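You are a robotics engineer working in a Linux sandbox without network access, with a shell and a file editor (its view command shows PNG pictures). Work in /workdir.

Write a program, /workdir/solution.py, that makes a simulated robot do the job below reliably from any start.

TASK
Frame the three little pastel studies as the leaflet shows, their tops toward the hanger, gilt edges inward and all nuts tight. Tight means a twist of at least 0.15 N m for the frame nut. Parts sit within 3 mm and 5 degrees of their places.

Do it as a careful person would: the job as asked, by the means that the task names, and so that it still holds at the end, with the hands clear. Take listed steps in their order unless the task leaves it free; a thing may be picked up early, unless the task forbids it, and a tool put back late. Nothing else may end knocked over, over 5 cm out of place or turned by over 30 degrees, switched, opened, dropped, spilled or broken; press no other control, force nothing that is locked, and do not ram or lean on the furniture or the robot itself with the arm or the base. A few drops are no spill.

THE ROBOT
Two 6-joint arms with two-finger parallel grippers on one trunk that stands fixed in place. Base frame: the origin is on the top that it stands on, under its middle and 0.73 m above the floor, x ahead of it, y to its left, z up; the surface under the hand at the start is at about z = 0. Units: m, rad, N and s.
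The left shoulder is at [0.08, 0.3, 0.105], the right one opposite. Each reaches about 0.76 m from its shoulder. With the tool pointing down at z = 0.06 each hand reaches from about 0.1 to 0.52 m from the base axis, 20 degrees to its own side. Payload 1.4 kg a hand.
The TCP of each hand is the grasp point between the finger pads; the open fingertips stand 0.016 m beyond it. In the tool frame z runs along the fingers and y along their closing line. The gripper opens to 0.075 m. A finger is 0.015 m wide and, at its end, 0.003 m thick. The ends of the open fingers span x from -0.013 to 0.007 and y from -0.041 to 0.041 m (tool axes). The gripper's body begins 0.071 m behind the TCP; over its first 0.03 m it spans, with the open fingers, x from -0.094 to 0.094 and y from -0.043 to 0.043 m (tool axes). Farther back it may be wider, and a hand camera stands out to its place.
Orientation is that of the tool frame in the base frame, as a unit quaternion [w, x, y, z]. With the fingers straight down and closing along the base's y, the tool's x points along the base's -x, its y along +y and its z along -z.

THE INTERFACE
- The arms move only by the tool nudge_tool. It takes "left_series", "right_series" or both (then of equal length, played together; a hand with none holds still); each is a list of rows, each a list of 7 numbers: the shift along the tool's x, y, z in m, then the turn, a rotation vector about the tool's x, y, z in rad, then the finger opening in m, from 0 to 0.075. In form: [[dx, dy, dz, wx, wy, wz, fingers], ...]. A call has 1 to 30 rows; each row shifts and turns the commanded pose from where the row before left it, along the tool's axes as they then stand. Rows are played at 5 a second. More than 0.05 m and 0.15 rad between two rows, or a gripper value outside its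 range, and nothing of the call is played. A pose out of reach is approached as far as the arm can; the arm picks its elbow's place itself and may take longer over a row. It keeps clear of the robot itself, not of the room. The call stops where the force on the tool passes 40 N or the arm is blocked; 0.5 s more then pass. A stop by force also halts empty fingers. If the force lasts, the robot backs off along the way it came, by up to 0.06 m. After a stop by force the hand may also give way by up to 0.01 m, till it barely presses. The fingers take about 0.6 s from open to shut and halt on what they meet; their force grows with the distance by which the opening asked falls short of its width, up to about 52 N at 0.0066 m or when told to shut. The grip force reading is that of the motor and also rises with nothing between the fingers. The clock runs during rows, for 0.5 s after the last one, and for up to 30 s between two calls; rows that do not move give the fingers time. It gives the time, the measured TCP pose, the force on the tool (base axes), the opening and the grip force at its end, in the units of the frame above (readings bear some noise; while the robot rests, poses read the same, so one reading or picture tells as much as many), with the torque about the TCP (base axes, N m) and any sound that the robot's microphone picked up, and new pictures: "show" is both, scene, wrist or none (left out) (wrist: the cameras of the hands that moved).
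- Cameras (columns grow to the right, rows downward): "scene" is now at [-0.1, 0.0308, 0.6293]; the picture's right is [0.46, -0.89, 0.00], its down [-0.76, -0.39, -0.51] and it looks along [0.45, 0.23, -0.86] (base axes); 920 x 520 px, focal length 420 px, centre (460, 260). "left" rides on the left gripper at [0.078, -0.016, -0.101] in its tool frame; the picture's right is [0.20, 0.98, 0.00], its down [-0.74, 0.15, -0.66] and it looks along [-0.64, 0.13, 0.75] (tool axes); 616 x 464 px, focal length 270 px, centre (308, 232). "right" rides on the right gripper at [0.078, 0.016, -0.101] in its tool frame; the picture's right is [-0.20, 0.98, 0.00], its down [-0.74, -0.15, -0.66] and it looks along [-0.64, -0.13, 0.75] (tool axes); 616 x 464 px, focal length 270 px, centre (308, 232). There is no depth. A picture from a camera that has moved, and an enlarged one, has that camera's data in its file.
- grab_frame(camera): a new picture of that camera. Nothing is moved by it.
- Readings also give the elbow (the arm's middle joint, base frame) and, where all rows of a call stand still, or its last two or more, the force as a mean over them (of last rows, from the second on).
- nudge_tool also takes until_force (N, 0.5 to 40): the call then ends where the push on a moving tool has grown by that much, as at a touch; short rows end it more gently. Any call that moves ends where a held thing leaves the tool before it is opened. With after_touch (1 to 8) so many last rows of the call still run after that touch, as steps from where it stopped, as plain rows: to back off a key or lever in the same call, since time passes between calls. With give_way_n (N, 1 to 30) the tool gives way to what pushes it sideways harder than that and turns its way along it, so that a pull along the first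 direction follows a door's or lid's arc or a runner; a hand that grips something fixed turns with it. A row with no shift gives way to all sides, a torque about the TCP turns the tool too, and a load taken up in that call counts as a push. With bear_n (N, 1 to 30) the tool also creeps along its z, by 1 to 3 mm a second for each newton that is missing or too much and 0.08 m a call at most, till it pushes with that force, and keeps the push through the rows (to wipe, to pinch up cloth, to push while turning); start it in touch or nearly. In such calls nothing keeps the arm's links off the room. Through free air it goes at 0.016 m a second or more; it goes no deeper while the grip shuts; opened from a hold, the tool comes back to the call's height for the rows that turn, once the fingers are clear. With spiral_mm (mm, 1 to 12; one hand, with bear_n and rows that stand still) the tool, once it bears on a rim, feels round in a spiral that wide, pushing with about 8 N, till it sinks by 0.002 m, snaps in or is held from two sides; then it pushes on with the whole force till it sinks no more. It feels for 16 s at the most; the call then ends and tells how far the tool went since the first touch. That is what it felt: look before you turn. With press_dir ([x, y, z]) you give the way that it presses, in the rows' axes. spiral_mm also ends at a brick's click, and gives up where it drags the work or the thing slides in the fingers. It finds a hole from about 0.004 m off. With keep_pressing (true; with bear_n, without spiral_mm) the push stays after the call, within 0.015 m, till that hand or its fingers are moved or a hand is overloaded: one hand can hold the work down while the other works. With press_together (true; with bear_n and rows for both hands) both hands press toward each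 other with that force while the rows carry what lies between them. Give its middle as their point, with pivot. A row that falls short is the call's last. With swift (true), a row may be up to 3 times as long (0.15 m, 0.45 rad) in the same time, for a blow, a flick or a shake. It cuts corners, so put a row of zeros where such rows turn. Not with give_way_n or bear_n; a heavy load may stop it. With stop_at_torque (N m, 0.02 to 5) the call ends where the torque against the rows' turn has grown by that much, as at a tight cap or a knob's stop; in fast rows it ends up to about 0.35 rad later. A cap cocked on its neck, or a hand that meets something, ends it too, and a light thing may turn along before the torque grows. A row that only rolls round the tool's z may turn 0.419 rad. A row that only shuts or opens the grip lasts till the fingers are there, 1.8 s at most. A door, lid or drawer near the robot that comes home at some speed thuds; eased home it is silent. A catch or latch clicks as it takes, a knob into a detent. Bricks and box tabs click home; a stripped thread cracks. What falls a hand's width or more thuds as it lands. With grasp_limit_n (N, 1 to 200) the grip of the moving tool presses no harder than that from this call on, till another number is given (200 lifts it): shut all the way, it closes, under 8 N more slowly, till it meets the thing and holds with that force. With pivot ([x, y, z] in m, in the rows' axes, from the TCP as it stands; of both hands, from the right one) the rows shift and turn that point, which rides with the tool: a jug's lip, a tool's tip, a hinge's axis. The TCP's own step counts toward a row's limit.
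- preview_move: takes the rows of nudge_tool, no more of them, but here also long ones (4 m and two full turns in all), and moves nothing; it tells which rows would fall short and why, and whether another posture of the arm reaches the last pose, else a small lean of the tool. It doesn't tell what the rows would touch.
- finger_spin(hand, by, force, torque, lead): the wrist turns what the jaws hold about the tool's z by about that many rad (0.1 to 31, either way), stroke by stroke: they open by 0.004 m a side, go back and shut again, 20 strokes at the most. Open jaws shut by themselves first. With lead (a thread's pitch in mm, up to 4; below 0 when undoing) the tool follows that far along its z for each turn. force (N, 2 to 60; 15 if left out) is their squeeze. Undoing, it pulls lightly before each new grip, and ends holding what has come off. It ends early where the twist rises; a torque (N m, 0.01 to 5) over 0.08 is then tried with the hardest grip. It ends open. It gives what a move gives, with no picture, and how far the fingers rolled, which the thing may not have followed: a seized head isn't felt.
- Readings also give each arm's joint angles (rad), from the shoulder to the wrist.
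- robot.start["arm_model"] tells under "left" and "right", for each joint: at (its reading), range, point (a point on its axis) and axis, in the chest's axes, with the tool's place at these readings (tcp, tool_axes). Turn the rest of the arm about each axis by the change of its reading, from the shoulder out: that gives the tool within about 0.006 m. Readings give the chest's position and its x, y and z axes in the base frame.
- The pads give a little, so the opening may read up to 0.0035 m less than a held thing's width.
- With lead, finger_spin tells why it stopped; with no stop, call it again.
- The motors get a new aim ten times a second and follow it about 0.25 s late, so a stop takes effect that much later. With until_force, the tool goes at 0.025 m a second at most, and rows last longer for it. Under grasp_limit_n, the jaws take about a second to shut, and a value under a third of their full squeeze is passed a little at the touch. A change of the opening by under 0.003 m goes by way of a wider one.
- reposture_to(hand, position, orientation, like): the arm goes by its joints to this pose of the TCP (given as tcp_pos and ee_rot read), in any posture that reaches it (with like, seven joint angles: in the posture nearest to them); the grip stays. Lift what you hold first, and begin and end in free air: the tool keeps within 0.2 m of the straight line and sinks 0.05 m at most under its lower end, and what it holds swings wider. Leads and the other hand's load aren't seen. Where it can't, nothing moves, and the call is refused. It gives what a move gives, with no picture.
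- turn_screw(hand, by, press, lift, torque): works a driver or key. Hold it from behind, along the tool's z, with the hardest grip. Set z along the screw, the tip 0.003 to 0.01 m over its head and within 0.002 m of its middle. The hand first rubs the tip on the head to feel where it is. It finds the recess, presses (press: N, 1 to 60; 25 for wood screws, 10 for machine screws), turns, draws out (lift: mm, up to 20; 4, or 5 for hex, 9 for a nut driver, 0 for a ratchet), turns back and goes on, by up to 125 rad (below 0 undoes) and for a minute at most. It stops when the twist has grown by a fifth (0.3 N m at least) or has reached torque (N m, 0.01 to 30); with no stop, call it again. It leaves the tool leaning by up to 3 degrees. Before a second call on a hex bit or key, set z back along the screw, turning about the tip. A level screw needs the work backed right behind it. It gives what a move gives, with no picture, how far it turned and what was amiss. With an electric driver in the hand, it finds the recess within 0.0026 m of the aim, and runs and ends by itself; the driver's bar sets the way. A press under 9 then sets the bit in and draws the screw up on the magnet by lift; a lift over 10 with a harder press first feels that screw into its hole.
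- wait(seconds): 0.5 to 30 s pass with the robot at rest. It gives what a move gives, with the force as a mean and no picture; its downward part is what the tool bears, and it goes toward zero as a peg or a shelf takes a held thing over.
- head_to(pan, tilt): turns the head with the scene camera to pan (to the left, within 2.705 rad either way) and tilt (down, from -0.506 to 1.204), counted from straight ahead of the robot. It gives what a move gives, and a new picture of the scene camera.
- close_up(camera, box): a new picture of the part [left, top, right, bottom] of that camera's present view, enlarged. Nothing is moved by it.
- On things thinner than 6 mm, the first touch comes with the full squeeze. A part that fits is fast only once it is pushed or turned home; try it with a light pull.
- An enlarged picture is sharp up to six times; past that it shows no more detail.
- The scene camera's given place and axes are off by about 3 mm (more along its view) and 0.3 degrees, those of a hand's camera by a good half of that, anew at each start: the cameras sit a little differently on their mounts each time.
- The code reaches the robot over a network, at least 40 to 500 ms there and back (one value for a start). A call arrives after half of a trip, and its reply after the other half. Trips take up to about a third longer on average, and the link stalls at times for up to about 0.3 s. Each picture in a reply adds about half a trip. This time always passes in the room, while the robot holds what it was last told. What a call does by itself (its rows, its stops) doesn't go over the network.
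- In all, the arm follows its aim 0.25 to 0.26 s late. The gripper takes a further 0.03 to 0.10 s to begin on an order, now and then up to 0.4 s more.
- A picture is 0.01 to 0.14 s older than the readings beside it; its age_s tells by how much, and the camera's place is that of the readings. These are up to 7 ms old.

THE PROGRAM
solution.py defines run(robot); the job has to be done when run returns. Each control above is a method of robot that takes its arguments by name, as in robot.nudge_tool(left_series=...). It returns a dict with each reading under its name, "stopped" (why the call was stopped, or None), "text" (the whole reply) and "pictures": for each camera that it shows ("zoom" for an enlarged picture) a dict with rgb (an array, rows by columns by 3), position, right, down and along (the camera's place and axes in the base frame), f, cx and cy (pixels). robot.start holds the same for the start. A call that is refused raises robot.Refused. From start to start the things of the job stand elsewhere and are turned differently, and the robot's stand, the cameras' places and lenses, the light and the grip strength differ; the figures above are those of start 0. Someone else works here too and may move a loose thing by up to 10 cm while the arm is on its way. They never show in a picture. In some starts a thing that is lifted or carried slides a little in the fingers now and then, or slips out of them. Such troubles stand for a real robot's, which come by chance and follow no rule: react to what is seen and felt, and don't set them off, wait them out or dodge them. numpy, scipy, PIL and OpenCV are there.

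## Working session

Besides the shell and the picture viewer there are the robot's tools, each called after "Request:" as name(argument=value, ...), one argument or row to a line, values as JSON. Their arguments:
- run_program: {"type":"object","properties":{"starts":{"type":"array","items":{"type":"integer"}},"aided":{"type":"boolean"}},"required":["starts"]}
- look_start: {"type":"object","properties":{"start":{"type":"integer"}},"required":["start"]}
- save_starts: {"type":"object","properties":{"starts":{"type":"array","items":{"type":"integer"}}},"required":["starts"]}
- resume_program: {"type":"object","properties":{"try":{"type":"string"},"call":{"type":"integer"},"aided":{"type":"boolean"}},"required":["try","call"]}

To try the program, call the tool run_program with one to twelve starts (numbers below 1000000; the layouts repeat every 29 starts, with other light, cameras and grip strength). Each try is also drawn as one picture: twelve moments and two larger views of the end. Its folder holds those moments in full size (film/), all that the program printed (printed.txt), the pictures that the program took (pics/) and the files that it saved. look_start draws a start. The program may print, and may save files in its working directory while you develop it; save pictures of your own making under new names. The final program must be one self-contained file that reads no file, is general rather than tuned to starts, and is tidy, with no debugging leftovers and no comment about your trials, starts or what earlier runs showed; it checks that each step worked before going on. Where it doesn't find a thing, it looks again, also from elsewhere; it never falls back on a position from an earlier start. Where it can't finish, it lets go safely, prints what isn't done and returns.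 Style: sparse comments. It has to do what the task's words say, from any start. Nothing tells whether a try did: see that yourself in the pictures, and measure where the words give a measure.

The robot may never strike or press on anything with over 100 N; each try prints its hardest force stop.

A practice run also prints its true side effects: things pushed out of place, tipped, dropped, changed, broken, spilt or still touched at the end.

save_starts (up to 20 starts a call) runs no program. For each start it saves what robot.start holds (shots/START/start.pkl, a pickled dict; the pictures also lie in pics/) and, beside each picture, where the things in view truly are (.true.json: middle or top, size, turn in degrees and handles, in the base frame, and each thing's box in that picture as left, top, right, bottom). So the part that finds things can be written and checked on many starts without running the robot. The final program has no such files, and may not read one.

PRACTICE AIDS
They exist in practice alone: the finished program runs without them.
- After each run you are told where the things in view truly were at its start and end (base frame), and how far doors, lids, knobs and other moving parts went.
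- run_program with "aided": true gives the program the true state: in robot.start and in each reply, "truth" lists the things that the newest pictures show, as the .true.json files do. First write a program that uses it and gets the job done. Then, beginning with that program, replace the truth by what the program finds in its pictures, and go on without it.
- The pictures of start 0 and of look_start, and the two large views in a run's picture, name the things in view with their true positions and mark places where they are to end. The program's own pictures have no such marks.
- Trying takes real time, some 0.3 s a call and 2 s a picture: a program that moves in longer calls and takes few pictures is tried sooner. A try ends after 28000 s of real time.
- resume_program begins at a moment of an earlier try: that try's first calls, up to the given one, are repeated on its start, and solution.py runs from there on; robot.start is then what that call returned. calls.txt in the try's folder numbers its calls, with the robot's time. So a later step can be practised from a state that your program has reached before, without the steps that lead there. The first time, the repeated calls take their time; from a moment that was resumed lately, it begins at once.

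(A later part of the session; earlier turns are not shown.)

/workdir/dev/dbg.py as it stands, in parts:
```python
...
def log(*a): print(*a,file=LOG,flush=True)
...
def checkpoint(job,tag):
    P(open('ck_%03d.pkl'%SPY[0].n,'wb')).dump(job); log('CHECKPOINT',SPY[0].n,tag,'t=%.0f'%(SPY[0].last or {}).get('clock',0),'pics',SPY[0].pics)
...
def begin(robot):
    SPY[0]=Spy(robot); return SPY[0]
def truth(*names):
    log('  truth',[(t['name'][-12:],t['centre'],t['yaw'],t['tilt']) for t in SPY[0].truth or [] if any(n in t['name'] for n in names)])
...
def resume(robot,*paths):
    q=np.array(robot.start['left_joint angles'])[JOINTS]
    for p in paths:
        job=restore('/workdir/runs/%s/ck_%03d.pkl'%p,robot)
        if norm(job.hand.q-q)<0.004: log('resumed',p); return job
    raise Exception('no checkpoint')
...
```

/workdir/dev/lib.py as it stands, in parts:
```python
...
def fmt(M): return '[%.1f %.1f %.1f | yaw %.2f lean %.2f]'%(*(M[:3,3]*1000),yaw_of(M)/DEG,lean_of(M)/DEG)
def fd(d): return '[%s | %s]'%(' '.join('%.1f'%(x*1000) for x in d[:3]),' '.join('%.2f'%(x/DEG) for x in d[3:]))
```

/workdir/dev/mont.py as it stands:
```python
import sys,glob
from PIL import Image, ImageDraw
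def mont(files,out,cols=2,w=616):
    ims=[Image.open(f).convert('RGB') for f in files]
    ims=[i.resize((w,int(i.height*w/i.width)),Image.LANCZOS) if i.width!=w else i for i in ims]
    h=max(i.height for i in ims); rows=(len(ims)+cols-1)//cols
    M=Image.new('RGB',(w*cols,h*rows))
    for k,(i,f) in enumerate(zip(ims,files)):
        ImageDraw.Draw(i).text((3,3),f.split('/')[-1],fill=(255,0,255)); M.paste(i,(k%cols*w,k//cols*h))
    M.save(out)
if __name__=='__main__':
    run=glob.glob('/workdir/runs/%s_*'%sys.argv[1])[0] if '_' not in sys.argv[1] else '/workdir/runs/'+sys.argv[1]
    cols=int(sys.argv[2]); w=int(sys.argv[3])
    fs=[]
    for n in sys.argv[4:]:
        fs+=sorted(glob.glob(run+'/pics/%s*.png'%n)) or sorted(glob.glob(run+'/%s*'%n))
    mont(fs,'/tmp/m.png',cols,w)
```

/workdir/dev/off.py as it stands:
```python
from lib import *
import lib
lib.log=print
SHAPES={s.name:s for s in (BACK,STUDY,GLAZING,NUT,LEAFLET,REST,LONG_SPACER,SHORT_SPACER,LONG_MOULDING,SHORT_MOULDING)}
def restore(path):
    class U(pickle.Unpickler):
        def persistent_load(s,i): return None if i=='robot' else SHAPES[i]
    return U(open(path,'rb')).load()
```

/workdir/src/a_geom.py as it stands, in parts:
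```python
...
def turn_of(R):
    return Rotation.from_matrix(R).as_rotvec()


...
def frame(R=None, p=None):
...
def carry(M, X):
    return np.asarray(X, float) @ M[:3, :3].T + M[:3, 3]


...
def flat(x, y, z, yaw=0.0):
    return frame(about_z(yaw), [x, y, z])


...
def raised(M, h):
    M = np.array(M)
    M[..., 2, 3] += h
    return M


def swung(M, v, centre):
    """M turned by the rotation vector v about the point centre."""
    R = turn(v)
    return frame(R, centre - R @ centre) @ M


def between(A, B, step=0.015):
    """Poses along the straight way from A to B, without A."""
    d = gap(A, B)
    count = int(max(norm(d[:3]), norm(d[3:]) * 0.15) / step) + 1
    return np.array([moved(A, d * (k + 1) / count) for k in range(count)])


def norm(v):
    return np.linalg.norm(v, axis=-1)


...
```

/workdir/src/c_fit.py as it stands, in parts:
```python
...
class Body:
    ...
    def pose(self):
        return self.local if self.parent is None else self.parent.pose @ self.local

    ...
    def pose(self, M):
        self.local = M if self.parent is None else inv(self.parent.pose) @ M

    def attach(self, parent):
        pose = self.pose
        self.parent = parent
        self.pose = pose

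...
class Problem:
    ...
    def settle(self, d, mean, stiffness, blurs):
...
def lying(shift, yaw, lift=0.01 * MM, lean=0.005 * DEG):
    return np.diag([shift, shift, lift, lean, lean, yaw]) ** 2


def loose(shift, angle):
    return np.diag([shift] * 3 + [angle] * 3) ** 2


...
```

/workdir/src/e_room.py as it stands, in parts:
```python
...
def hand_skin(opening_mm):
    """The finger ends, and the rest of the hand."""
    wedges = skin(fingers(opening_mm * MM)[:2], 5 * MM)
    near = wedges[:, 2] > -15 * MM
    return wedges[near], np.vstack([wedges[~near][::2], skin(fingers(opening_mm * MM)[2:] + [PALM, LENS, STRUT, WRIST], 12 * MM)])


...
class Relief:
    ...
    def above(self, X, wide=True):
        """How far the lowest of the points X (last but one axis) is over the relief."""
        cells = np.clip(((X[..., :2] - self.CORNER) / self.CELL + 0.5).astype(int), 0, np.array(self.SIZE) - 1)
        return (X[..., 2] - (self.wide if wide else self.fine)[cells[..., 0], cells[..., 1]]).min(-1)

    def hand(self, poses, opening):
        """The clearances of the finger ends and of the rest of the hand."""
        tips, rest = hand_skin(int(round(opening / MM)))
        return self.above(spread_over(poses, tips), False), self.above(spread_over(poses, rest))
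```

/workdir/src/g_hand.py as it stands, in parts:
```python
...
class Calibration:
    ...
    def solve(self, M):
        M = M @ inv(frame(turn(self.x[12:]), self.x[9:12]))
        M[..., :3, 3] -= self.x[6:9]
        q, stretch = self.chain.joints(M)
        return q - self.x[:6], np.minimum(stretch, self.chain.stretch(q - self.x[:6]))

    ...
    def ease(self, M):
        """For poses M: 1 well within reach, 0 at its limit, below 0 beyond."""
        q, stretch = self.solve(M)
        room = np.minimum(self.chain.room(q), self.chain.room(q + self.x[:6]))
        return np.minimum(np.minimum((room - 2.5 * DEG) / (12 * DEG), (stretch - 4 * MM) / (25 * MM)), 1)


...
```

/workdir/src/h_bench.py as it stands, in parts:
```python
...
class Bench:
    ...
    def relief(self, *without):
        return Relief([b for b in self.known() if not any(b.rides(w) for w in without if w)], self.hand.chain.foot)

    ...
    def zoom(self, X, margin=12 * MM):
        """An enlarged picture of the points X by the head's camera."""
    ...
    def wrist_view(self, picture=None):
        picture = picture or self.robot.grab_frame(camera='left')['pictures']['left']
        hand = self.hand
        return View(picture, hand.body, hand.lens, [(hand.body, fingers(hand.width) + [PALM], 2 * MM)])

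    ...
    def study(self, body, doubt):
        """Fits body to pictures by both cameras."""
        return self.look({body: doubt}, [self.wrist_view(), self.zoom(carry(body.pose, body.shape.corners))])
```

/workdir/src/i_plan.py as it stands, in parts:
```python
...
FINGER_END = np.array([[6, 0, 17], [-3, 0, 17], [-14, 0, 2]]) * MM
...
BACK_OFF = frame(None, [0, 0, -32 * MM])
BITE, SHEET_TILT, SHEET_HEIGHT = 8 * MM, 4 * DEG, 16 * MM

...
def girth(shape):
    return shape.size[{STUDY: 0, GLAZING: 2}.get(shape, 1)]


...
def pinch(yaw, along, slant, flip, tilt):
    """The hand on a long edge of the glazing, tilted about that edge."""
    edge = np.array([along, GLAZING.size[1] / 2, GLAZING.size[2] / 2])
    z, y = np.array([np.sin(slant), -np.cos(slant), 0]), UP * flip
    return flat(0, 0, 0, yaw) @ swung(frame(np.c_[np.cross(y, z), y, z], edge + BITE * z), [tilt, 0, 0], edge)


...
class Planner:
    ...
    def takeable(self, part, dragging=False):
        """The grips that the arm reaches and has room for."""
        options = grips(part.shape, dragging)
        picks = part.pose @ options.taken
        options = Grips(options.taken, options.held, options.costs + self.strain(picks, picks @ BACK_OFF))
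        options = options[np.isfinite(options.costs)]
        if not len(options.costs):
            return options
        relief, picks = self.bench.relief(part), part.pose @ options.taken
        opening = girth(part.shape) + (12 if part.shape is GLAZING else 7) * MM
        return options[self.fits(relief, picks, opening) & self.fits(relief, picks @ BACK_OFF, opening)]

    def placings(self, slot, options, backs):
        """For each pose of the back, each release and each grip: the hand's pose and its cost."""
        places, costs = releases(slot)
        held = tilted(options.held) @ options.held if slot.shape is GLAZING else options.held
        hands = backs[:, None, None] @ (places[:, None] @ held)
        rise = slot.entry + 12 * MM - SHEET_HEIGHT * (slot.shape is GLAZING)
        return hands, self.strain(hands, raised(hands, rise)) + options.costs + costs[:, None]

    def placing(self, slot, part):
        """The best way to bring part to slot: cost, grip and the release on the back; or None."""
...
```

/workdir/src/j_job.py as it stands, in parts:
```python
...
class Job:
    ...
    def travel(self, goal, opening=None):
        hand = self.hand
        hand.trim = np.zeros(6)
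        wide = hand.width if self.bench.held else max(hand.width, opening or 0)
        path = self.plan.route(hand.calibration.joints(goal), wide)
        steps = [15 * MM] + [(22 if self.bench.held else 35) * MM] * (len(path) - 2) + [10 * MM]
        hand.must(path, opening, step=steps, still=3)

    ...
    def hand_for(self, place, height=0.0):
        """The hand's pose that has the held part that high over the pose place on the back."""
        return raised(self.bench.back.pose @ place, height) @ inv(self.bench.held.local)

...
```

```bash
cd /workdir/dev; cat > t_h.py <<'E'
from off import *
job=restore('/workdir/runs/025_start6/ck_322.pkl'); b=job.bench; plan=job.plan; cal=b.hand.calibration
G=[p for p in b.parts if p.shape is GLAZING][0]; slot=[s for s in job.slots if s.shape is GLAZING][0]
r1=b.relief(G); r0=b.relief(G,b.back)
for flip in (1,-1):
  for along in (-60,-30,0,30,60):
    for slant in (-40,-20,0,20,40):
        row=[]
        for tilt in (10,15,20,25,30,35):
            T=G.pose@pinch(0,along*MM,slant*DEG,flip,tilt*DEG)
            e=cal.ease(T); c1=r1.hand(T,0.021); c0=r0.hand(T,0.021)
            row.append('%5.2f/%3.0f/%3.0f'%(e,c0[1]*1e3,c1[1]*1e3))
        P=b.back.pose@flat(0,0,0.046); H=P@pinch(0,along*MM,slant*DEG,flip,4*DEG)
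        print(flip,along,slant,' '.join(row),'| place %5.2f %3.0f'%(cal.ease(H),r1.hand(H,0.009)[1]*1e3),(cal.solve(H)[0]/DEG).round())
E
python3 t_h.py
```

```text
1 -60 -40  1.00/-99/-99  1.00/-90/-90  1.00/-80/-80  1.00/-71/-71  1.00/-61/-61  1.00/-52/-52 | place -1.80 -10 [  -5.   16.  151.  -36.    5. -137.]
1 -60 -20  1.00/-160/-160  1.00/-152/-152  1.00/-144/-144  1.00/-136/-136  1.00/-128/-128  1.00/-120/-120 | place -1.55  -6 [   2.   25.  168. -104.   31.  -96.]
1 -60 0  1.00/-208/-208  1.00/-199/-199  0.75/-194/-194  0.40/-188/-188 -0.03/-183/-183 -0.52/-177/-177 | place -2.53  -7 [  16.   28.  174. -116.   65.  -93.]
1 -60 20 -0.90/-242/-242 -1.14/-238/-238 -1.49/-235/-235 -1.90/-231/-231 -2.37/-227/-227 -2.86/-223/-223 | place -2.49 -10 [  33.   29.  172. -115.  102.  -92.]
1 -60 40 -3.67/-267/-267 -4.23/-265/-265 -4.75/-264/-264 -5.21/-262/-262 -5.63/-259/-259 -6.03/-256/-256 | place -1.79 -12 [  44.   30.  163. -107.  133.  -91.]
1 -30 -40  1.00/-47/-47  1.00/-38/-38  1.00/-28/-28  1.00/-19/-19  1.00/ -9/ -9  1.00/ -0/ -0 | place -3.45 -10 [ -9.  29. 124.  44.   4. 156.]
1 -30 -20  1.00/-108/-108  1.00/-100/-100  1.00/-92/-92  1.00/-84/-84  1.00/-76/-76  1.00/-68/-68 | place -1.01  -6 [ -3.  25. 163. -98.  26. -98.]
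1 -30 0  1.00/-156/-156  1.00/-147/-147  1.00/-142/-142  1.00/-136/-136  0.69/-131/-131  0.20/-125/-125 | place -2.14  -7 [   9.   27.  170. -111.   58.  -93.]
1 -30 20 -0.12/-192/-192 -0.35/-186/-186 -0.68/-183/-183 -1.09/-179/-179 -1.55/-175/-175 -2.04/-171/-171 | place -2.34 -10 [  25.   29.  170. -114.   93.  -92.]
1 -30 40 -2.72/-252/-252 -3.23/-242/-242 -3.74/-235/-235 -4.21/-228/-228 -4.66/-221/-221 -5.09/-213/-213 | place -1.82 -58 [  37.   30.  163. -107.  125.  -91.]
1 0 -40  1.00/ -9/-14  1.00/ -5/ -5  1.00/ -3/ -3  1.00/ -1/ -1  1.00/  1/  1  1.00/  3/  3 | place -0.71 -10 [-13.  42. 109.  79.   7. 123.]
1 0 -20  1.00/-56/-56  1.00/-48/-48  1.00/-40/-40  1.00/-32/-32  1.00/-25/-25  1.00/-17/-17 | place -0.43  -6 [  -8.   25.  158.  -91.   21. -100.]
1 0 0  1.00/-104/-104  1.00/-99/-99  1.00/-90/-90  1.00/-84/-84  1.00/-79/-79  0.87/-73/-73 | place -1.74  -7 [   2.   27.  166. -106.   51.  -94.]
1 0 20  0.62/-140/-140  0.40/-135/-135  0.08/-131/-131 -0.31/-127/-127 -0.77/-123/-123 -1.26/-119/-119 | place -2.11  -8 [  17.   28.  168. -111.   86.  -93.]
1 0 40 -1.87/-230/-230 -2.31/-220/-220 -2.79/-211/-211 -3.26/-202/-202 -3.72/-193/-193 -4.17/-184/-184 | place -1.77 -28 [  30.   30.  162. -107.  118.  -92.]
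1 30 -40  1.00/ -9/-27  1.00/ -5/-23  1.00/ -3/-18  1.00/ -1/-17  1.00/  1/-13  1.00/  3/ -9 | place -1.37  -1 [-16.  48. 100.  93.   9. 113.]
1 30 -20  1.00/ -7/-29  1.00/ -2/-23  1.00/  4/-18  1.00/  8/-12  1.00/ 10/ -7  1.00/ 11/ -1 | place  0.19  -1 [ -12.   26.  152.  -83.   17. -103.]
1 30 0  1.00/-52/-52  1.00/-47/-47  1.00/-38/-38  1.00/-32/-32  1.00/-27/-27  1.00/-21/-21 | place -1.33  -6 [  -3.   27.  162. -102.   46.  -95.]
1 30 20  1.00/-88/-88  1.00/-83/-83  0.80/-79/-79  0.42/-75/-75 -0.03/-71/-71 -0.53/-67/-67 | place -1.83  -1 [  10.   28.  164. -107.   79.  -93.]
1 30 40 -1.08/-178/-178 -1.45/-169/-169 -1.90/-159/-159 -2.36/-150/-150 -2.83/-141/-141 -3.29/-132/-132 | place -1.65 -28 [  23.   30.  160. -105.  112.  -92.]
1 60 -40  1.00/ -9/-58  1.00/ -5/-55  1.00/ -3/-54  1.00/ -1/-50  1.00/  1/-51  1.00/  3/-48 | place -2.11  -1 [-18.  54.  90. 102.  12. 108.]
1 60 -20  1.00/ -7/-29  1.00/ -2/-23  1.00/  4/-19  1.00/  8/-19  1.00/ 10/-14  1.00/ 11/ -9 | place  0.70  -1 [ -15.   27.  146.  -75.   14. -106.]
1 60 0  1.00/ -7/-30  1.00/ -1/-14  1.00/  5/ -6  1.00/  9/  2  1.00/ 11/  9  1.00/ 13/ 13 | place -0.94   7 [ -8.  28. 156. -97.  41. -96.]
1 60 20  1.00/-36/-36  1.00/-31/-31  1.00/-27/-27  1.00/-23/-23  0.66/-19/-19  0.16/-16/-16 | place -1.52  -1 [   4.   29.  160. -104.   73.  -93.]
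1 60 40 -0.35/-126/-126 -0.68/-117/-117 -1.08/-107/-107 -1.53/-98/-98 -1.99/-89/-89 -2.46/-80/-80 | place -1.48 -28 [  16.   31.  157. -103.  105.  -93.]
-1 -60 -40  1.00/-41/-41  1.00/-39/-39  1.00/-41/-41  1.00/-40/-40  1.00/-38/-38  1.00/-36/-36 | place -0.06 -28 [ -6.  29. 127. -20.   5.  37.]
-1 -60 -20  1.00/-106/-106  1.00/-98/-98  1.00/-88/-88  1.00/-77/-77  1.00/-67/-67  1.00/-59/-59 | place -0.06  -1 [ -6.  29. 149. -86.  23.  81.]
-1 -60 0  1.00/-182/-182  1.00/-174/-174  1.00/-166/-166  0.99/-158/-158  0.81/-150/-150  0.65/-143/-143 | place -1.31  -6 [  -3.   26.  162. -101.   46.   85.]
-1 -60 20  1.00/-223/-223  0.89/-218/-218  0.56/-214/-214  0.27/-209/-209  0.03/-205/-205 -0.17/-202/-202 | place -2.25  -7 [   7.   27.  171. -112.   76.   87.]
-1 -60 40 -0.37/-231/-231 -1.12/-229/-229 -1.61/-227/-227 -1.90/-226/-226 -2.43/-224/-224 -2.97/-223/-223 | place -2.66  -8 [  24.   28.  174. -117.  113.   88.]
-1 -30 -40  1.00/-18/-21  1.00/-18/-18  1.00/-18/-18  1.00/-17/-17  1.00/-16/-16  1.00/-15/-15 | place -0.11 -28 [ -9.  41. 102.  46.   4. -15.]
-1 -30 -20  1.00/-57/-57  1.00/-46/-46  1.00/-36/-36  1.00/-25/-25  1.00/-15/-15  1.00/ -7/ -7 | place  0.44  -1 [-10.  30. 144. -80.  19.  79.]
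-1 -30 0  1.00/-130/-130  1.00/-122/-122  1.00/-114/-114  1.00/-106/-106  0.95/-98/-98  0.81/-91/-91 | place -0.92  -1 [ -7.  27. 157. -97.  42.  84.]
-1 -30 20  1.00/-183/-183  1.00/-179/-179  0.73/-174/-174  0.47/-170/-170  0.24/-166/-166  0.06/-162/-162 | place -1.87  -6 [   1.   27.  167. -108.   70.   86.]
-1 -30 40  0.09/-207/-207 -0.61/-206/-206 -1.10/-204/-204 -1.42/-203/-203 -1.63/-202/-202 -2.04/-198/-198 | place -2.41  -7 [  15.   28.  171. -114.  104.   87.]
-1 0 -40  1.00/-18/-23  1.00/-18/-18  1.00/-18/-18  1.00/-17/-17  1.00/-16/-16  1.00/-15/-15 | place -0.78 -28 [-12.  55.  81.  86.   6. -48.]
-1 0 -20  1.00/-12/-19  1.00/ -9/ -9  1.00/ -6/ -6  1.00/ -2/ -2  1.00/  1/  1  1.00/  5/  5 | place  0.90  -1 [-13.  32. 137. -73.  16.  77.]
-1 0 0  1.00/-78/-78  1.00/-70/-70  1.00/-62/-62  1.00/-54/-54  1.00/-46/-46  0.97/-39/-39 | place -0.53  -1 [-11.  29. 151. -92.  38.  84.]
-1 0 20  1.00/-131/-131  1.00/-127/-127  0.90/-122/-122  0.66/-118/-118  0.46/-114/-114  0.29/-110/-110 | place -1.49  -1 [  -5.   27.  162. -103.   65.   86.]
-1 0 40  0.47/-158/-158 -0.16/-157/-157 -0.63/-152/-152 -0.97/-151/-151 -1.19/-150/-150 -1.34/-149/-149 | place -2.10  -1 [   8.   28.  168. -111.   97.   87.]
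-1 30 -40  1.00/-18/-27  1.00/-18/-20  1.00/-18/-18  1.00/-17/-17  1.00/-16/-16  1.00/-15/-15 | place -2.37 -58 [-14.  64.  66. 105.   8. -62.]
-1 30 -20  1.00/-12/-23  1.00/ -9/-15  1.00/ -6/ -7  1.00/ -2/ -2  1.00/  1/-16  1.00/  5/-11 | place  0.68   1 [-16.  34. 131. -66.  14.  73.]
-1 30 0  1.00/-26/-32  1.00/-18/-24  1.00/-10/-16  1.00/ -2/ -8  1.00/  6/  1  1.00/ 13/  9 | place -0.14  -1 [-15.  31. 145. -87.  34.  83.]
-1 30 20  1.00/-80/-80  1.00/-75/-75  1.00/-70/-70  0.86/-66/-66  0.67/-62/-62  0.52/-58/-58 | place -1.12  -1 [ -9.  28. 157. -99.  60.  85.]
-1 30 40  0.77/-103/-103  0.23/-102/-102 -0.21/-100/-100 -0.53/-99/-99 -0.77/-98/-98 -0.93/-91/-91 | place -1.77  -1 [   2.   28.  164. -107.   91.   87.]
-1 60 -40  1.00/-32/-42  1.00/-25/-38  1.00/-18/-33  1.00/-19/-29  1.00/-19/-36  1.00/-19/-33 | place -3.56  -5 [-16.  73.  49. 119.  10. -68.]
-1 60 -20  1.00/-12/-40  1.00/ -9/-36  1.00/ -6/-32  1.00/ -2/-27  1.00/  1/-22  1.00/  5/-25 | place  0.50  -1 [-18.  37. 123. -57.  11.  70.]
-1 60 0  1.00/ -7/-37  1.00/ -1/-31  1.00/  5/-25  1.00/  9/-19  1.00/ 11/-12  1.00/ 13/ -6 | place  0.25  -1 [-18.  33. 139. -83.  32.  82.]
-1 60 20  1.00/-28/-32  1.00/-23/-24  1.00/-18/-18  1.00/-14/-14  0.88/-10/-10  0.74/ -6/ -6 | place -0.76  -1 [-13.  30. 151. -95.  56.  85.]
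-1 60 40  1.00/-51/-51  0.56/-50/-50  0.18/-48/-48 -0.13/-47/-47 -0.36/-44/-44 -0.53/-39/-39 | place -1.44  -1 [  -3.   28.  159. -103.   86.   86.]
```

```bash
cd /workdir; python3 - <<'E'
import re
p='src/i_plan.py'; s=open(p).read()
s=s.replace("BITE, SHEET_TILT, SHEET_HEIGHT = 8 * MM, 4 * DEG, 16 * MM","BITE, SHEET_OPENING, SHEET_TILT, SHEET_HEIGHT = 19 * MM, 28 * MM, 4 * DEG, 14 * MM")
s=s.replace('''    """The hand on a long edge of the glazing, tilted about that edge."""
    edge = np.array([along, GLAZING.size[1] / 2, GLAZING.size[2] / 2])
    z, y = np.array([np.sin(slant), -np.cos(slant), 0]), UP * flip
    return flat(0, 0, 0, yaw) @ swung(frame(np.c_[np.cross(y, z), y, z], edge + BITE * z), [tilt, 0, 0], edge)
''','''    """The hand on a long edge of the glazing, tilted along that edge."""
    edge = np.array([along, GLAZING.size[1] / 2, GLAZING.size[2] / 2])
    z, y = np.array([np.sin(slant), -np.cos(slant), 0]), UP * flip
    level = frame(np.c_[np.cross(y, z), y, z], edge + (BITE - FINGER_END[0, 2]) * z)
    return flat(0, 0, 0, yaw) @ swung(level, [tilt, 0, 0], edge + BITE / 2 * z)
''')
s=s.replace("opening = girth(part.shape) + (12 if part.shape is GLAZING else 7) * MM","opening = SHEET_OPENING if part.shape is GLAZING else girth(part.shape) + 7 * MM")
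open(p,'w').write(s)
E
cd dev; cat > t_h.py <<'E'
from off import *
job=restore('/workdir/runs/025_start6/ck_322.pkl'); b=job.bench; plan=job.plan; cal=b.hand.calibration
G=[p for p in b.parts if p.shape is GLAZING][0]; slot=[s for s in job.slots if s.shape is GLAZING][0]
o=plan.takeable(G); print(len(o.costs))
hands,costs=(v[0] for v in plan.placings(slot,o,b.back.pose[None]))
relief=b.relief(G)
for k in np.argsort(costs,axis=None)[:25]:
    r,g=np.unravel_index(k,costs.shape)
    if not np.isfinite(costs[r,g]): break
    T=G.pose@o.taken[g]
    print('%.2f'%costs[r,g],r,'held',(o.held[g][:3,3]*1e3).round(0),'z',T[:3,2].round(2),'x',T[:3,0].round(2),'q',(b.hand.calibration.solve(T)[0]/DEG).round(0),(b.hand.calibration.solve(hands[r,g])[0]/DEG).round(0),np.round(relief.hand(hands[r,g],9*MM),4), np.round(relief.hand(T,0.028),4))
    tips,rest=hand_skin(9); X=carry(hands[r,g],rest); c=relief.above(X[:,None]); i=np.argsort(c)[:3]; print(rest[i],c[i])
    tips,rest=hand_skin(28); X=carry(T,rest); c=relief.above(X[:,None]); i=np.argsort(c)[:3]; print(rest[i],c[i])
E
python3 t_h.py
```

```text
19
1.58 0 held [-1. 76.  2.] z [ 0.76 -0.37 -0.54] x [-0.32 -0.93  0.2 ] q [ 20.  50.  77. -13.  85.  99.] [-14.  31. 138. -72.  15.  76.] [0.0064 0.0045] [0.0079 0.0138]
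[[-0.02    0.017  -0.0173]
 [-0.084   0.045  -0.066 ]
 [-0.0767  0.045  -0.0684]] [0.0045 0.0082 0.0086]
[[-0.084   0.045  -0.066 ]
 [-0.0163  0.0265 -0.0162]
 [-0.0159  0.0273 -0.0186]] [0.0138 0.0154 0.0161]
2.37 0 held [-0. 76.  2.] z [ 0.85 -0.21 -0.49] x [-0.19 -0.98  0.09] q [ 24.  48.  82. -19.  99.  99.] [-14.  29. 145. -83.  25.  81.] [0.0071 0.0094] [0.0078 0.0035]
[[-0.084   0.045  -0.066 ]
 [-0.0767  0.045  -0.0684]
 [-0.0404  0.045  -0.066 ]] [0.0094 0.0097 0.01  ]
[[ 0.1062 -0.0055 -0.1056]
 [ 0.0939 -0.003  -0.0912]
 [ 0.1051 -0.0107 -0.1056]] [0.0035 0.0078 0.008 ]
2.43 0 held [-31.  76.   2.] z [ 0.76 -0.37 -0.54] x [-0.32 -0.93  0.2 ] q [ 23.  53.  73. -11.  88. 101.] [-11.  29. 144. -79.  18.  78.] [0.007  0.0045] [0.0079 0.0049]
[[-0.02    0.017  -0.0173]
 [-0.084   0.045  -0.066 ]
 [-0.0767  0.045  -0.0684]] [0.0045 0.0082 0.0086]
[[ 0.0939 -0.003  -0.0912]
 [ 0.1062 -0.0055 -0.1056]
 [ 0.0951 -0.0097 -0.0941]] [0.0049 0.006  0.0123]
2.73 0 held [-0. 76.  2.] z [ 0.8  -0.2  -0.56] x [-0.18 -0.98  0.1 ] q [ 23.  49.  77. -10.  98. 101.] [-14.  29. 145. -83.  25.  81.] [0.0071 0.0094] [0.0079 0.0131]
[[-0.084   0.045  -0.066 ]
 [-0.0767  0.045  -0.0684]
 [-0.0404  0.045  -0.066 ]] [0.0094 0.0097 0.01  ]
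[[ 0.1062 -0.0055 -0.1056]
 [ 0.0939 -0.003  -0.0912]
 [ 0.1051 -0.0107 -0.1056]] [0.0131 0.0163 0.0175]
2.83 0 held [29. 76.  2.] z [ 0.76 -0.37 -0.54] x [ 0.32  0.93 -0.2 ] q [ 27.  48.  78. -12.  91. -78.] [ -13.   25.  152.  -81.   16. -104.] [0.0072 0.0068] [0.0073 0.0054]
[[-0.084  -0.045  -0.0896]
 [-0.004  -0.045  -0.066 ]
 [-0.0113 -0.045  -0.0684]] [0.0068 0.0103 0.0107]
[[ 0.0875 -0.0343 -0.0912]
 [ 0.0949 -0.0358 -0.0999]
 [ 0.0998 -0.0368 -0.1056]] [0.0054 0.0074 0.0087]
3.29 0 held [-31.  76.   2.] z [ 0.69 -0.53 -0.5 ] x [-0.44 -0.85  0.29] q [ 20.  55.  71. -13.  76.  99.] [-11.  29. 135. -57.   9.  65.] [ 0.0055 -0.012 ] [0.008  0.0031]
[[-0.092   0.0335 -0.063 ]
 [-0.0191  0.0186 -0.022 ]
 [-0.02    0.017  -0.0173]] [-0.012   0.0029  0.0042]
[[-0.084   0.045  -0.066 ]
 [-0.0767  0.045  -0.0684]
 [-0.084   0.045  -0.079 ]] [0.0031 0.0063 0.0095]
```

```bash
cd /workdir; cat > solution.py <<'E'
import sys; sys.path.insert(0,'/workdir/dev')
from dbg import *
def run(robot):
    robot=begin(robot); job=resume(robot,('025_start6',322))
    bench,hand,plan=job.bench,job.hand,job.plan
    part=[p for p in bench.parts if p.shape is GLAZING][0]; slot=[s for s in job.slots if s.shape is GLAZING][0]
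    cost,grip,place=plan.placing(slot,part)
    job.travel(part.pose@grip.taken@BACK_OFF,SHEET_OPENING)
    log(bench.study(part,lying(2*MM,1*DEG))[0],fmt(part.pose)); truth('glaz')
    hand.settle(part.pose@grip.taken@BACK_OFF,PAD[None],1.2*MM,0,4)
    log(bench.study(part,lying(2*MM,1*DEG))[0],fd(gap(part.pose@grip.taken@BACK_OFF,hand.pose)))
    hand.go(between(hand.pose,part.pose@grip.taken),step=8*MM)
    log(bench.study(part,lying(2*MM,1*DEG))[0],fd(gap(part.pose@grip.taken,hand.pose)),hand.force); truth('glaz')
    checkpoint(job,'inserted')
    side=np.sign(grip.held[1,3]); tilt=0.6*norm(turn_of(grip.taken[:3,:3]@grip.held[:3,:3].T))
    part.pose=part.pose@swung(np.eye(4),[side*tilt,0,0],np.array([0,-side*REST.size[1]/2,0]))
    hand.go(between(hand.pose,part.pose@grip.held),step=6*MM,still=2)
    bench.wrist_view(); bench.zoom(carry(part.pose,GLAZING.corners)); truth('glaz'); log(fd(gap(part.pose@grip.held,hand.pose)),hand.force)
    hand.grip(0); log(hand.width,hand.force)
    part.pose=hand.pose@inv(grip.held); part.attach(hand.body); bench.held=part
    log(bench.study(part,loose(3*MM,1.5*DEG))[0],fmt(part.pose),part.support); truth('glaz')
    hand.go([raised(hand.pose,25*MM)],step=8*MM)
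    log(bench.study(part,loose(3*MM,1.5*DEG))[0],fmt(part.pose),part.support); truth('glaz')
    job.hold=part.local
    job.travel(job.hand_for(slot.poses[0] if norm(gap(slot.poses[0],place))<1 else slot.poses[1],slot.entry+12*MM))
    log(bench.study(part,loose(2*MM,1*DEG))[0],fmt(part.pose),part.support); truth('glaz')
    checkpoint(job,'over')
E
```

```text
(no output)
```

Request:
resume_program(
  try="025_start6",
  call=322,
  aided=true,
)

```text
start 6: the program crashed; ended at 380 s after 0 calls; force stops 0; side effects: none; picture: runs/026_start6/film.png
truly, at the start (base frame, m): frame back middle [0.519, 0.138, 0.039], turned 178.0 degrees; little hill study middle [0.412, 0.295, 0.017], turned 178.0 degrees; little birch study middle [0.568, 0.289, 0.017], turned 178.0 degrees; little pear study middle [0.49, 0.292, 0.017], turned 178.0 degrees; long spacer middle [0.755, 0.298, 0.018], turned 178.0 degrees; short spacer middle [0.224, 0.08, 0.018], turned -92.0 degrees; long moulding middle [0.339, 0.141, 0.016], turned -92.0 degrees; short moulding middle [0.231, 0.25, 0.016], turned -92.0 degrees; long spacer middle [0.753, 0.25, 0.018], turned 178.0 degrees; short spacer middle [0.169, 0.082, 0.018], turned -92.0 degrees; long moulding middle [0.283, 0.143, 0.016], turned -92.0 degrees; short moulding middle [0.176, 0.252, 0.016], turned -92.0 degrees; glazing sheet middle [0.765, 0.025, 0.036], turned -92.0 degrees; frame nut middle [0.766, 0.2, 0.016], turned 178.0 degrees; frame nut middle [0.706, 0.202, 0.016], turned 178.0 degrees; frame nut middle [0.345, 0.316, 0.016], turned 178.0 degrees
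truly, at the end (base frame, m): frame back middle [0.524, 0.166, 0.039], turned -131.0 degrees; little hill study middle [0.565, 0.229, 0.026], turned -132.0 degrees; little birch study middle [0.515, 0.173, 0.026], turned -132.0 degrees; little pear study middle [0.466, 0.119, 0.026], turned -131.0 degrees; long spacer middle [0.566, 0.129, 0.03], turned -131.0 degrees; short spacer middle [0.598, 0.268, 0.03], turned -42.0 degrees; long moulding middle [0.339, 0.141, 0.016], turned -92.0 degrees; short moulding middle [0.231, 0.25, 0.016], turned -92.0 degrees; long spacer middle [0.464, 0.219, 0.03], turned -131.0 degrees; short spacer middle [0.432, 0.08, 0.03], turned -41.0 degrees; long moulding middle [0.283, 0.143, 0.016], turned -92.0 degrees; short moulding middle [0.176, 0.252, 0.016], turned -92.0 degrees; glazing sheet middle [0.765, 0.025, 0.036], turned -92.0 degrees; frame nut middle [0.766, 0.2, 0.016], turned 178.0 degrees; frame nut middle [0.706, 0.202, 0.016], turned 178.0 degrees; frame nut middle [0.345, 0.316, 0.016], turned 178.0 degrees
Traceback (most recent call last):
  File "solution.py", line 4, in run
    robot=begin(robot); job=resume(robot,('025_start6',322))
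                            ~~~~~~^^^^^^^^^^^^^^^^^^^^^^^^^^
  File "/workdir/dev/dbg.py", line 84, in resume
    raise Exception('no checkpoint')
Exception: no checkpoint
```

```bash
cd /workdir; head -3 runs/025_start6/calls.txt | cut -c1-200; tail -4 runs/025_start6/calls.txt | cut -c1-200; wc -l runs/025_start6/calls.txt; cat runs/026_start6/log.txt; head -5 runs/025_start6/log.txt; ls runs/026_start6; tail -2 runs/026_start6/calls.txt | cut -c1-200; cd dev; python3 -c "
from off import *
job=restore('/workdir/runs/025_start6/ck_322.pkl'); print(job.hand.q)"; tail -1 ../runs/025_start6/moves.txt
```

```text
1 2.6 s nudge_tool
2 3.8 s head_to
3 3.9 s close_up
319 378.8 s nudge_tool
320 380.2 s nudge_tool
321 380.3 s grab_frame
322 380.4 s close_up
322 runs/025_start6/calls.txt
resumed ('021_start6', 184)
PLAN place long spacer 0.7511111111111113 [16.8 -0.0 21.0 | yaw 180.00 lean 160.00] [0.0 -68.0 12.0 | yaw 180.00 lean 0.00]
 fit#187 look reach 23 bbac:0.97/62 lspa:0.94/62 lspa:1.00/73 hhil:0.89/38 ggla:0.83/17
      hand moved [-0.8 0.8 1.9 | 0.04 0.19 0.12] sd [0.3 0.1 0.2 | 0.13 0.09 0.07] [581.2 312.8 63.1 | yaw -10.38 lean 159.98]
 fit#187 look reach 8 bbac:0.97/100 lspa:0.77/155 lspa:1.00/194 hhil:0.89/89 bbir:0.95/57 ggla:0.94/50 nnut:0.81/41 nnut:0.74/36
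calls.txt
film
film.png
log.txt
moves.txt
pics
printed.txt
solution.py
321 380.3 s grab_frame
322 380.4 s close_up
[ 0.0093  0.8026  0.8965  1.0358  1.3331 -0.7167]
{"n": 320, "a0": [0.026849817556777136, 0.8225656051972358, 0.9734137082829883, 0.924843446578776, 1.3421840628381099, -0.6959256173552987], "q0": [0.02508965725039226, 0.8169834981361512, 0.976287345542224, 0.9259244255273847, 1.3396267254428917, -0.7008529478854602], "prev": [0.014677305438258794, 0.7923042336416231, 0.940199145199783, 0.9892337562410054, 1.336867701985078, -0.7111923545272144], "a": [0.009367896000030223, 0.7826011538820721, 0.9172686177699119, 1.0231822169535054, 1.3354502759895879, -0.716475612004396], "q": [0.009312661392625076, 0.8026381980644389, 0.8965199015397176, 1.0357723150007834, 1.3331236619676279, -0.7167045224348988], "f": [-5.0, -0.7, -2.2], "t": [0.05, -0.07, 0.05], "w": 0.027, "step": 0.012, "by": "go/let_go"}
```

```bash
cd /workdir; cat > solution.py.tmp <<'E'
def run(robot):
    print(robot.start.keys()); print(robot.start['text'])
E
cp solution.py /tmp/exp1.py; mv solution.py.tmp solution.py
```

```text
(no output)
```

Request:
resume_program(
  try="025_start6",
  call=322,
  aided=true,
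)

```text
start 6: the program ran to its end; ended at 380 s after 0 calls; force stops 0; side effects: none; picture: runs/027_start6/film.png
truly, at the start (base frame, m): frame back middle [0.519, 0.138, 0.039], turned 178.0 degrees; little hill study middle [0.412, 0.295, 0.017], turned 178.0 degrees; little birch study middle [0.568, 0.289, 0.017], turned 178.0 degrees; little pear study middle [0.49, 0.292, 0.017], turned 178.0 degrees; long spacer middle [0.755, 0.298, 0.018], turned 178.0 degrees; short spacer middle [0.224, 0.08, 0.018], turned -92.0 degrees; long moulding middle [0.339, 0.141, 0.016], turned -92.0 degrees; short moulding middle [0.231, 0.25, 0.016], turned -92.0 degrees; long spacer middle [0.753, 0.25, 0.018], turned 178.0 degrees; short spacer middle [0.169, 0.082, 0.018], turned -92.0 degrees; long moulding middle [0.283, 0.143, 0.016], turned -92.0 degrees; short moulding middle [0.176, 0.252, 0.016], turned -92.0 degrees; glazing sheet middle [0.765, 0.025, 0.036], turned -92.0 degrees; frame nut middle [0.766, 0.2, 0.016], turned 178.0 degrees; frame nut middle [0.706, 0.202, 0.016], turned 178.0 degrees; frame nut middle [0.345, 0.316, 0.016], turned 178.0 degrees
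truly, at the end (base frame, m): frame back middle [0.524, 0.166, 0.039], turned -131.0 degrees; little hill study middle [0.565, 0.229, 0.026], turned -132.0 degrees; little birch study middle [0.515, 0.173, 0.026], turned -132.0 degrees; little pear study middle [0.466, 0.119, 0.026], turned -131.0 degrees; long spacer middle [0.566, 0.129, 0.03], turned -131.0 degrees; short spacer middle [0.598, 0.268, 0.03], turned -42.0 degrees; long moulding middle [0.339, 0.141, 0.016], turned -92.0 degrees; short moulding middle [0.231, 0.25, 0.016], turned -92.0 degrees; long spacer middle [0.464, 0.219, 0.03], turned -131.0 degrees; short spacer middle [0.432, 0.08, 0.03], turned -41.0 degrees; long moulding middle [0.283, 0.143, 0.016], turned -92.0 degrees; short moulding middle [0.176, 0.252, 0.016], turned -92.0 degrees; glazing sheet middle [0.765, 0.025, 0.036], turned -92.0 degrees; frame nut middle [0.766, 0.2, 0.016], turned 178.0 degrees; frame nut middle [0.706, 0.202, 0.016], turned 178.0 degrees; frame nut middle [0.345, 0.316, 0.016], turned 178.0 degrees
dict_keys(['stopped', 'text', 'clock', 'left_tcp_pos', 'left_ee_rot', 'left_force', 'left_ft_torque', 'left_grip_width', 'left_grip_force', 'left_joint angles', 'left_elbow', 'right_tcp_pos', 'right_ee_rot', 'right_force', 'right_ft_torque', 'right_grip_width', 'right_grip_force', 'right_joint angles', 'right_elbow', 'chest position', 'chest axes', 'head pan, tilt', '3.82 times; it has an f, cx and cy of its own', 'truth', 'pictures', 'arm_model'])
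3.82 times; it has an f, cx and cy of its own
```

```bash
cd /workdir; cat > solution.py <<'E'
def run(robot):
    print(robot.start['left_joint angles'], robot.start['left_tcp_pos'])
    r=robot.wait(seconds=0.5); print(r['text'])
E
cat runs/025_start6/printed.txt | head
```

```text
(no output)
```

Request:
resume_program(
  try="025_start6",
  call=322,
  aided=true,
)

```text
start 6: the program ran to its end; ended at 382 s after 1 calls; force stops 0; side effects: none; picture: runs/028_start6/film.png
truly, at the start (base frame, m): frame back middle [0.519, 0.138, 0.039], turned 178.0 degrees; little hill study middle [0.412, 0.295, 0.017], turned 178.0 degrees; little birch study middle [0.568, 0.289, 0.017], turned 178.0 degrees; little pear study middle [0.49, 0.292, 0.017], turned 178.0 degrees; long spacer middle [0.755, 0.298, 0.018], turned 178.0 degrees; short spacer middle [0.224, 0.08, 0.018], turned -92.0 degrees; long moulding middle [0.339, 0.141, 0.016], turned -92.0 degrees; short moulding middle [0.231, 0.25, 0.016], turned -92.0 degrees; long spacer middle [0.753, 0.25, 0.018], turned 178.0 degrees; short spacer middle [0.169, 0.082, 0.018], turned -92.0 degrees; long moulding middle [0.283, 0.143, 0.016], turned -92.0 degrees; short moulding middle [0.176, 0.252, 0.016], turned -92.0 degrees; glazing sheet middle [0.765, 0.025, 0.036], turned -92.0 degrees; frame nut middle [0.766, 0.2, 0.016], turned 178.0 degrees; frame nut middle [0.706, 0.202, 0.016], turned 178.0 degrees; frame nut middle [0.345, 0.316, 0.016], turned 178.0 degrees
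truly, at the end (base frame, m): frame back middle [0.524, 0.166, 0.039], turned -131.0 degrees; little hill study middle [0.565, 0.229, 0.026], turned -132.0 degrees; little birch study middle [0.515, 0.173, 0.026], turned -132.0 degrees; little pear study middle [0.466, 0.119, 0.026], turned -131.0 degrees; long spacer middle [0.566, 0.129, 0.03], turned -131.0 degrees; short spacer middle [0.598, 0.268, 0.03], turned -42.0 degrees; long moulding middle [0.339, 0.141, 0.016], turned -92.0 degrees; short moulding middle [0.231, 0.25, 0.016], turned -92.0 degrees; long spacer middle [0.464, 0.219, 0.03], turned -131.0 degrees; short spacer middle [0.432, 0.08, 0.03], turned -41.0 degrees; long moulding middle [0.283, 0.143, 0.016], turned -92.0 degrees; short moulding middle [0.176, 0.252, 0.016], turned -92.0 degrees; glazing sheet middle [0.765, 0.025, 0.036], turned -92.0 degrees; frame nut middle [0.766, 0.2, 0.016], turned 178.0 degrees; frame nut middle [0.706, 0.202, 0.016], turned 178.0 degrees; frame nut middle [0.345, 0.316, 0.016], turned 178.0 degrees
[0.009, 0.801, 0.0, 0.899, 1.033, 1.333, -0.716] [0.5859, 0.2839, 0.0806]
clock: 381.5
left_tcp_pos: [0.586, 0.2839, 0.0807]
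left_ee_rot: [0.229, 0.368, 0.9, -0.04]
left_force: [-1.1, -0.6, -1.5]
left_mean force: [-1.45, -0.33, -1.18]
left_ft_torque: [0.03, -0.05, 0.07]
left_grip_width: 0.027
left_grip_force: 0.1
left_joint angles: [0.009, 0.801, 0.0, 0.899, 1.033, 1.333, -0.716]
left_elbow: [0.2698, 0.2981, 0.2891]
right_tcp_pos: [0.3987, -0.2963, 0.119]
right_ee_rot: [-0.016, -0.001, 1.0, 0.003]
right_force: [0.5, -0.4, 0.8]
right_mean force: [-0.16, -0.1, 0.0]
right_ft_torque: [0.0, -0.04, -0.01]
right_grip_width: 0.075
right_grip_force: 0.0
right_joint angles: [0.007, 0.466, 0.0, 1.278, 1.429, 1.564, 0.005]
right_elbow: [0.199, -0.2991, 0.341]
chest position: [-0.0, -0.0001, 0.1051]
chest axes: [[1.0, 0.0, 0.0], [0.0, 1.0, 0.0], [0.0, 0.0, 1.0]]
head pan, tilt: [0.25, 0.85]
```

```bash
cd /workdir; sed -i 's/<0.004: log/<0.012: log/' dev/dbg.py; cp /tmp/exp1.py solution.py
```

```text
(no output)
```

Request:
resume_program(
  try="025_start6",
  call=322,
  aided=true,
)

```text
start 6: the program ran to its end; ended at 413 s after 25 calls; force stops 0; side effects: pf glazing is still touched; picture: runs/029_start6/film.png
truly, at the start (base frame, m): frame back middle [0.519, 0.138, 0.039], turned 178.0 degrees; little hill study middle [0.412, 0.295, 0.017], turned 178.0 degrees; little birch study middle [0.568, 0.289, 0.017], turned 178.0 degrees; little pear study middle [0.49, 0.292, 0.017], turned 178.0 degrees; long spacer middle [0.755, 0.298, 0.018], turned 178.0 degrees; short spacer middle [0.224, 0.08, 0.018], turned -92.0 degrees; long moulding middle [0.339, 0.141, 0.016], turned -92.0 degrees; short moulding middle [0.231, 0.25, 0.016], turned -92.0 degrees; long spacer middle [0.753, 0.25, 0.018], turned 178.0 degrees; short spacer middle [0.169,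 0.082, 0.018], turned -92.0 degrees; long moulding middle [0.283, 0.143, 0.016], turned -92.0 degrees; short moulding middle [0.176, 0.252, 0.016], turned -92.0 degrees; glazing sheet middle [0.765, 0.025, 0.036], turned -92.0 degrees; frame nut middle [0.766, 0.2, 0.016], turned 178.0 degrees; frame nut middle [0.706, 0.202, 0.016], turned 178.0 degrees; frame nut middle [0.345, 0.316, 0.016], turned 178.0 degrees
truly, at the end (base frame, m): frame back middle [0.524, 0.166, 0.039], turned -131.0 degrees; little hill study middle [0.565, 0.229, 0.026], turned -132.0 degrees; little birch study middle [0.515, 0.173, 0.026], turned -132.0 degrees; little pear study middle [0.466, 0.119, 0.026], turned -131.0 degrees; long spacer middle [0.566, 0.129, 0.03], turned -131.0 degrees; short spacer middle [0.598, 0.268, 0.03], turned -42.0 degrees; long moulding middle [0.339, 0.141, 0.016], turned -92.0 degrees; short moulding middle [0.231, 0.25, 0.016], turned -92.0 degrees; long spacer middle [0.464, 0.219, 0.03], turned -131.0 degrees; short spacer middle [0.432, 0.08, 0.03], turned -41.0 degrees; long moulding middle [0.283, 0.143, 0.016], turned -92.0 degrees; short moulding middle [0.176, 0.252, 0.016], turned -92.0 degrees; glazing sheet middle [0.515, 0.164, 0.088], turned -131.0 degrees; frame nut middle [0.766, 0.2, 0.016], turned 178.0 degrees; frame nut middle [0.706, 0.202, 0.016], turned 178.0 degrees; frame nut middle [0.345, 0.316, 0.016], turned 178.0 degrees
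```

```bash
cd /workdir; cat runs/029*/log.txt | cut -c1-200; ls runs/029*/pics/*.png
```

```text
resumed ('025_start6', 322)
 fit#326 look reach 29 bbac:1.00/12
      hand moved [1.0 2.5 3.2 | 0.11 -0.31 0.12] sd [1.1 2.3 3.7 | 0.69 0.66 0.65] [667.9 46.2 67.5 | yaw -129.83 lean 122.01]
 fit#326 look reach 8 bbac:1.00/12 ggla:0.54/75
      hand moved [-1.2 0.4 -1.4 | 0.20 -0.43 -0.57] sd [4.3 4.6 8.1 | 3.15 2.68 2.22] [666.8 46.6 66.1 | yaw -129.72 lean 121.71]
      glazing moved [0.1 -0.1 0.0 | 0.00 0.00 -0.04] sd [0.6 0.3 0.0 | 0.00 0.00 0.28] [765.7 29.6 35.0 | yaw 87.80 lean 0.00]
0.6046804928175952 [765.7 29.6 35.0 | yaw 87.80 lean 0.00]
  truth [('lazing sheet', [0.765, 0.025, 0.036], -92.0, 0)]
 fit#331 look reach 29 
      hand moved [0.7 2.1 4.4 | 0.05 -0.32 0.13] sd [1.2 2.9 4.4 | 0.72 0.68 0.70] [666.9 45.8 62.8 | yaw -129.35 lean 122.29]
 fit#331 look reach 8 ggla:0.54/75
      hand moved [-0.2 1.2 -1.6 | 0.17 -0.16 -0.02] sd [5.1 6.4 10.2 | 3.32 2.85 3.37] [666.7 47.0 61.2 | yaw -128.97 lean 122.22]
      glazing moved [-0.5 -0.3 -0.0 | -0.00 0.00 0.24] sd [0.6 0.3 0.0 | 0.00 0.00 0.27] [765.2 29.3 35.0 | yaw 88.04 lean 0.00]
0.576323484916002 [0.0 0.8 0.6 | -0.08 -0.03 -0.32]
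 fit#334 look reach 29 
      hand moved [0.0 -0.0 0.0 | -0.00 0.00 0.00] sd [5.5 4.0 12.3 | 0.87 1.65 0.71] [689.0 32.3 38.9 | yaw -129.46 lean 122.36]
 fit#334 look reach 8 ggla:0.57/75
      hand moved [0.0 0.0 -0.0 | -0.00 0.00 0.00] sd [27.6 20.1 61.5 | 4.38 8.25 3.57] [689.0 32.3 38.9 | yaw -129.46 lean 122.36]
      glazing moved [0.6 0.3 0.0 | 0.00 0.00 -0.26] sd [0.5 0.3 0.0 | 0.00 0.00 0.22] [765.8 29.6 35.0 | yaw 87.78 lean 0.00]
0.5668259997596734 [-2.0 0.5 -1.7 | -0.12 -0.22 0.21] [-4.5  2.1  1.2]
  truth [('lazing sheet', [0.765, 0.025, 0.036], -92.0, 0)]
CHECKPOINT 334 inserted t=0 pics 6
  truth [('lazing sheet', [0.769, 0.024, 0.039], -92.0, 6)]
[-1.8 -0.7 -17.5 | 0.45 1.97 0.04] [ 2.6 -0.8 -1.3]
0.0026 [ 2.4  0.3 -0.4]
 fit#340 look reach 29 
      hand moved [-0.0 0.0 0.0 | -0.00 0.00 0.00] sd [4.8 4.0 12.7 | 0.90 1.64 0.68] [700.4 30.3 71.7 | yaw -121.29 lean 108.81]
 fit#340 look reach 12 ggla:0.91/52
      hand moved [2.8 0.3 -0.2 | 0.75 0.18 0.10] sd [11.0 5.7 9.3 | 1.85 1.60 1.88] [703.2 30.5 71.5 | yaw -120.33 lean 109.27]
      glazing moved [0.3 -0.5 0.8 | -0.36 -0.38 -0.04] sd [2.8 2.4 2.3 | 1.07 1.23 1.22] [774.2 28.4 44.2 | yaw 88.00 lean 20.13]
0.0 [771.5 27.6 44.6 | yaw 87.77 lean 19.95] 0.9077065179631602
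  truth [('lazing sheet', [0.775, 0.023, 0.045], -92.0, 20)]
 fit#343 look reach 29 
      hand moved [-0.0 -0.0 -0.0 | 0.00 -0.00 0.00] sd [4.8 4.0 12.7 | 0.90 1.64 0.69] [698.0 30.5 77.0 | yaw -121.65 lean 110.70]
 fit#343 look reach 12 ggla:0.88/51
      hand moved [1.2 0.6 -0.3 | 0.42 0.56 0.10] sd [11.2 5.7 9.5 | 1.89 1.61 1.89] [699.2 31.1 76.7 | yaw -121.32 lean 111.37]
      glazing moved [0.2 0.2 0.1 | 0.09 -0.08 0.11] sd [2.8 2.5 2.4 | 1.08 1.23 1.22] [769.3 29.4 46.7 | yaw 88.23 lean 22.29]
0.0 [768.4 28.4 47.7 | yaw 88.06 lean 21.72] 0.8792586043674023
  truth [('lazing sheet', [0.772, 0.024, 0.047], -92.0, 22)]
 fit#347 look reach 18 bbac:0.79/48 lspa:1.00/53 lspa:0.93/64 sspa:0.91/32 bbir:0.98/41 ppea:0.94/45
      hand moved [-1.6 -5.5 7.9 | 0.30 -0.15 -0.38] sd [0.5 0.3 0.3 | 0.10 0.10 0.16] [457.3 224.0 88.7 | yaw -153.30 lean 91.07]
 fit#347 look reach 8 bbac:0.91/168 lspa:0.94/108 lspa:0.98/200 sspa:0.97/104 sspa:0.97/77 hhil:0.89/50 bbir:0.93/113 ppea:0.96/122 ggla:0.94/169 nnut:0.82/30 nnut:0.56/12
      hand moved [-0.1 -0.1 0.0 | 0.02 -0.01 0.04] sd [0.5 0.3 0.3 | 0.10 0.10 0.16] [457.2 223.9 88.8 | yaw -153.23 lean 91.09]
      glazing moved [1.7 -4.2 0.4 | 0.83 0.46 0.37] sd [0.5 0.3 0.4 | 0.11 0.11 0.17] [516.1 169.3 86.5 | yaw 48.74 lean 2.25]
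0.9379842708771642 [516.1 169.3 86.5 | yaw 48.74 lean 2.25] 0.9419454729722994
  truth [('lazing sheet', [0.515, 0.164, 0.088], -131.0, 2)]
CHECKPOINT 347 over t=0 pics 14
runs/029_start6/pics/362_zoom.png
runs/029_start6/pics/365_left.png
runs/029_start6/pics/366_zoom.png
runs/029_start6/pics/370_left.png
runs/029_start6/pics/371_zoom.png
runs/029_start6/pics/373_left.png
runs/029_start6/pics/374_zoom.png
runs/029_start6/pics/377_left.png
runs/029_start6/pics/378_zoom.png
runs/029_start6/pics/380_left.png
runs/029_start6/pics/381_zoom.png
runs/029_start6/pics/383_left.png
runs/029_start6/pics/384_zoom.png
runs/029_start6/pics/387_left.png
runs/029_start6/pics/388_zoom.png
```

```bash
cd /workdir; python3 dev/mont.py 029 3 616 365 373 377 380 383 387
```

```text
(no output)
```

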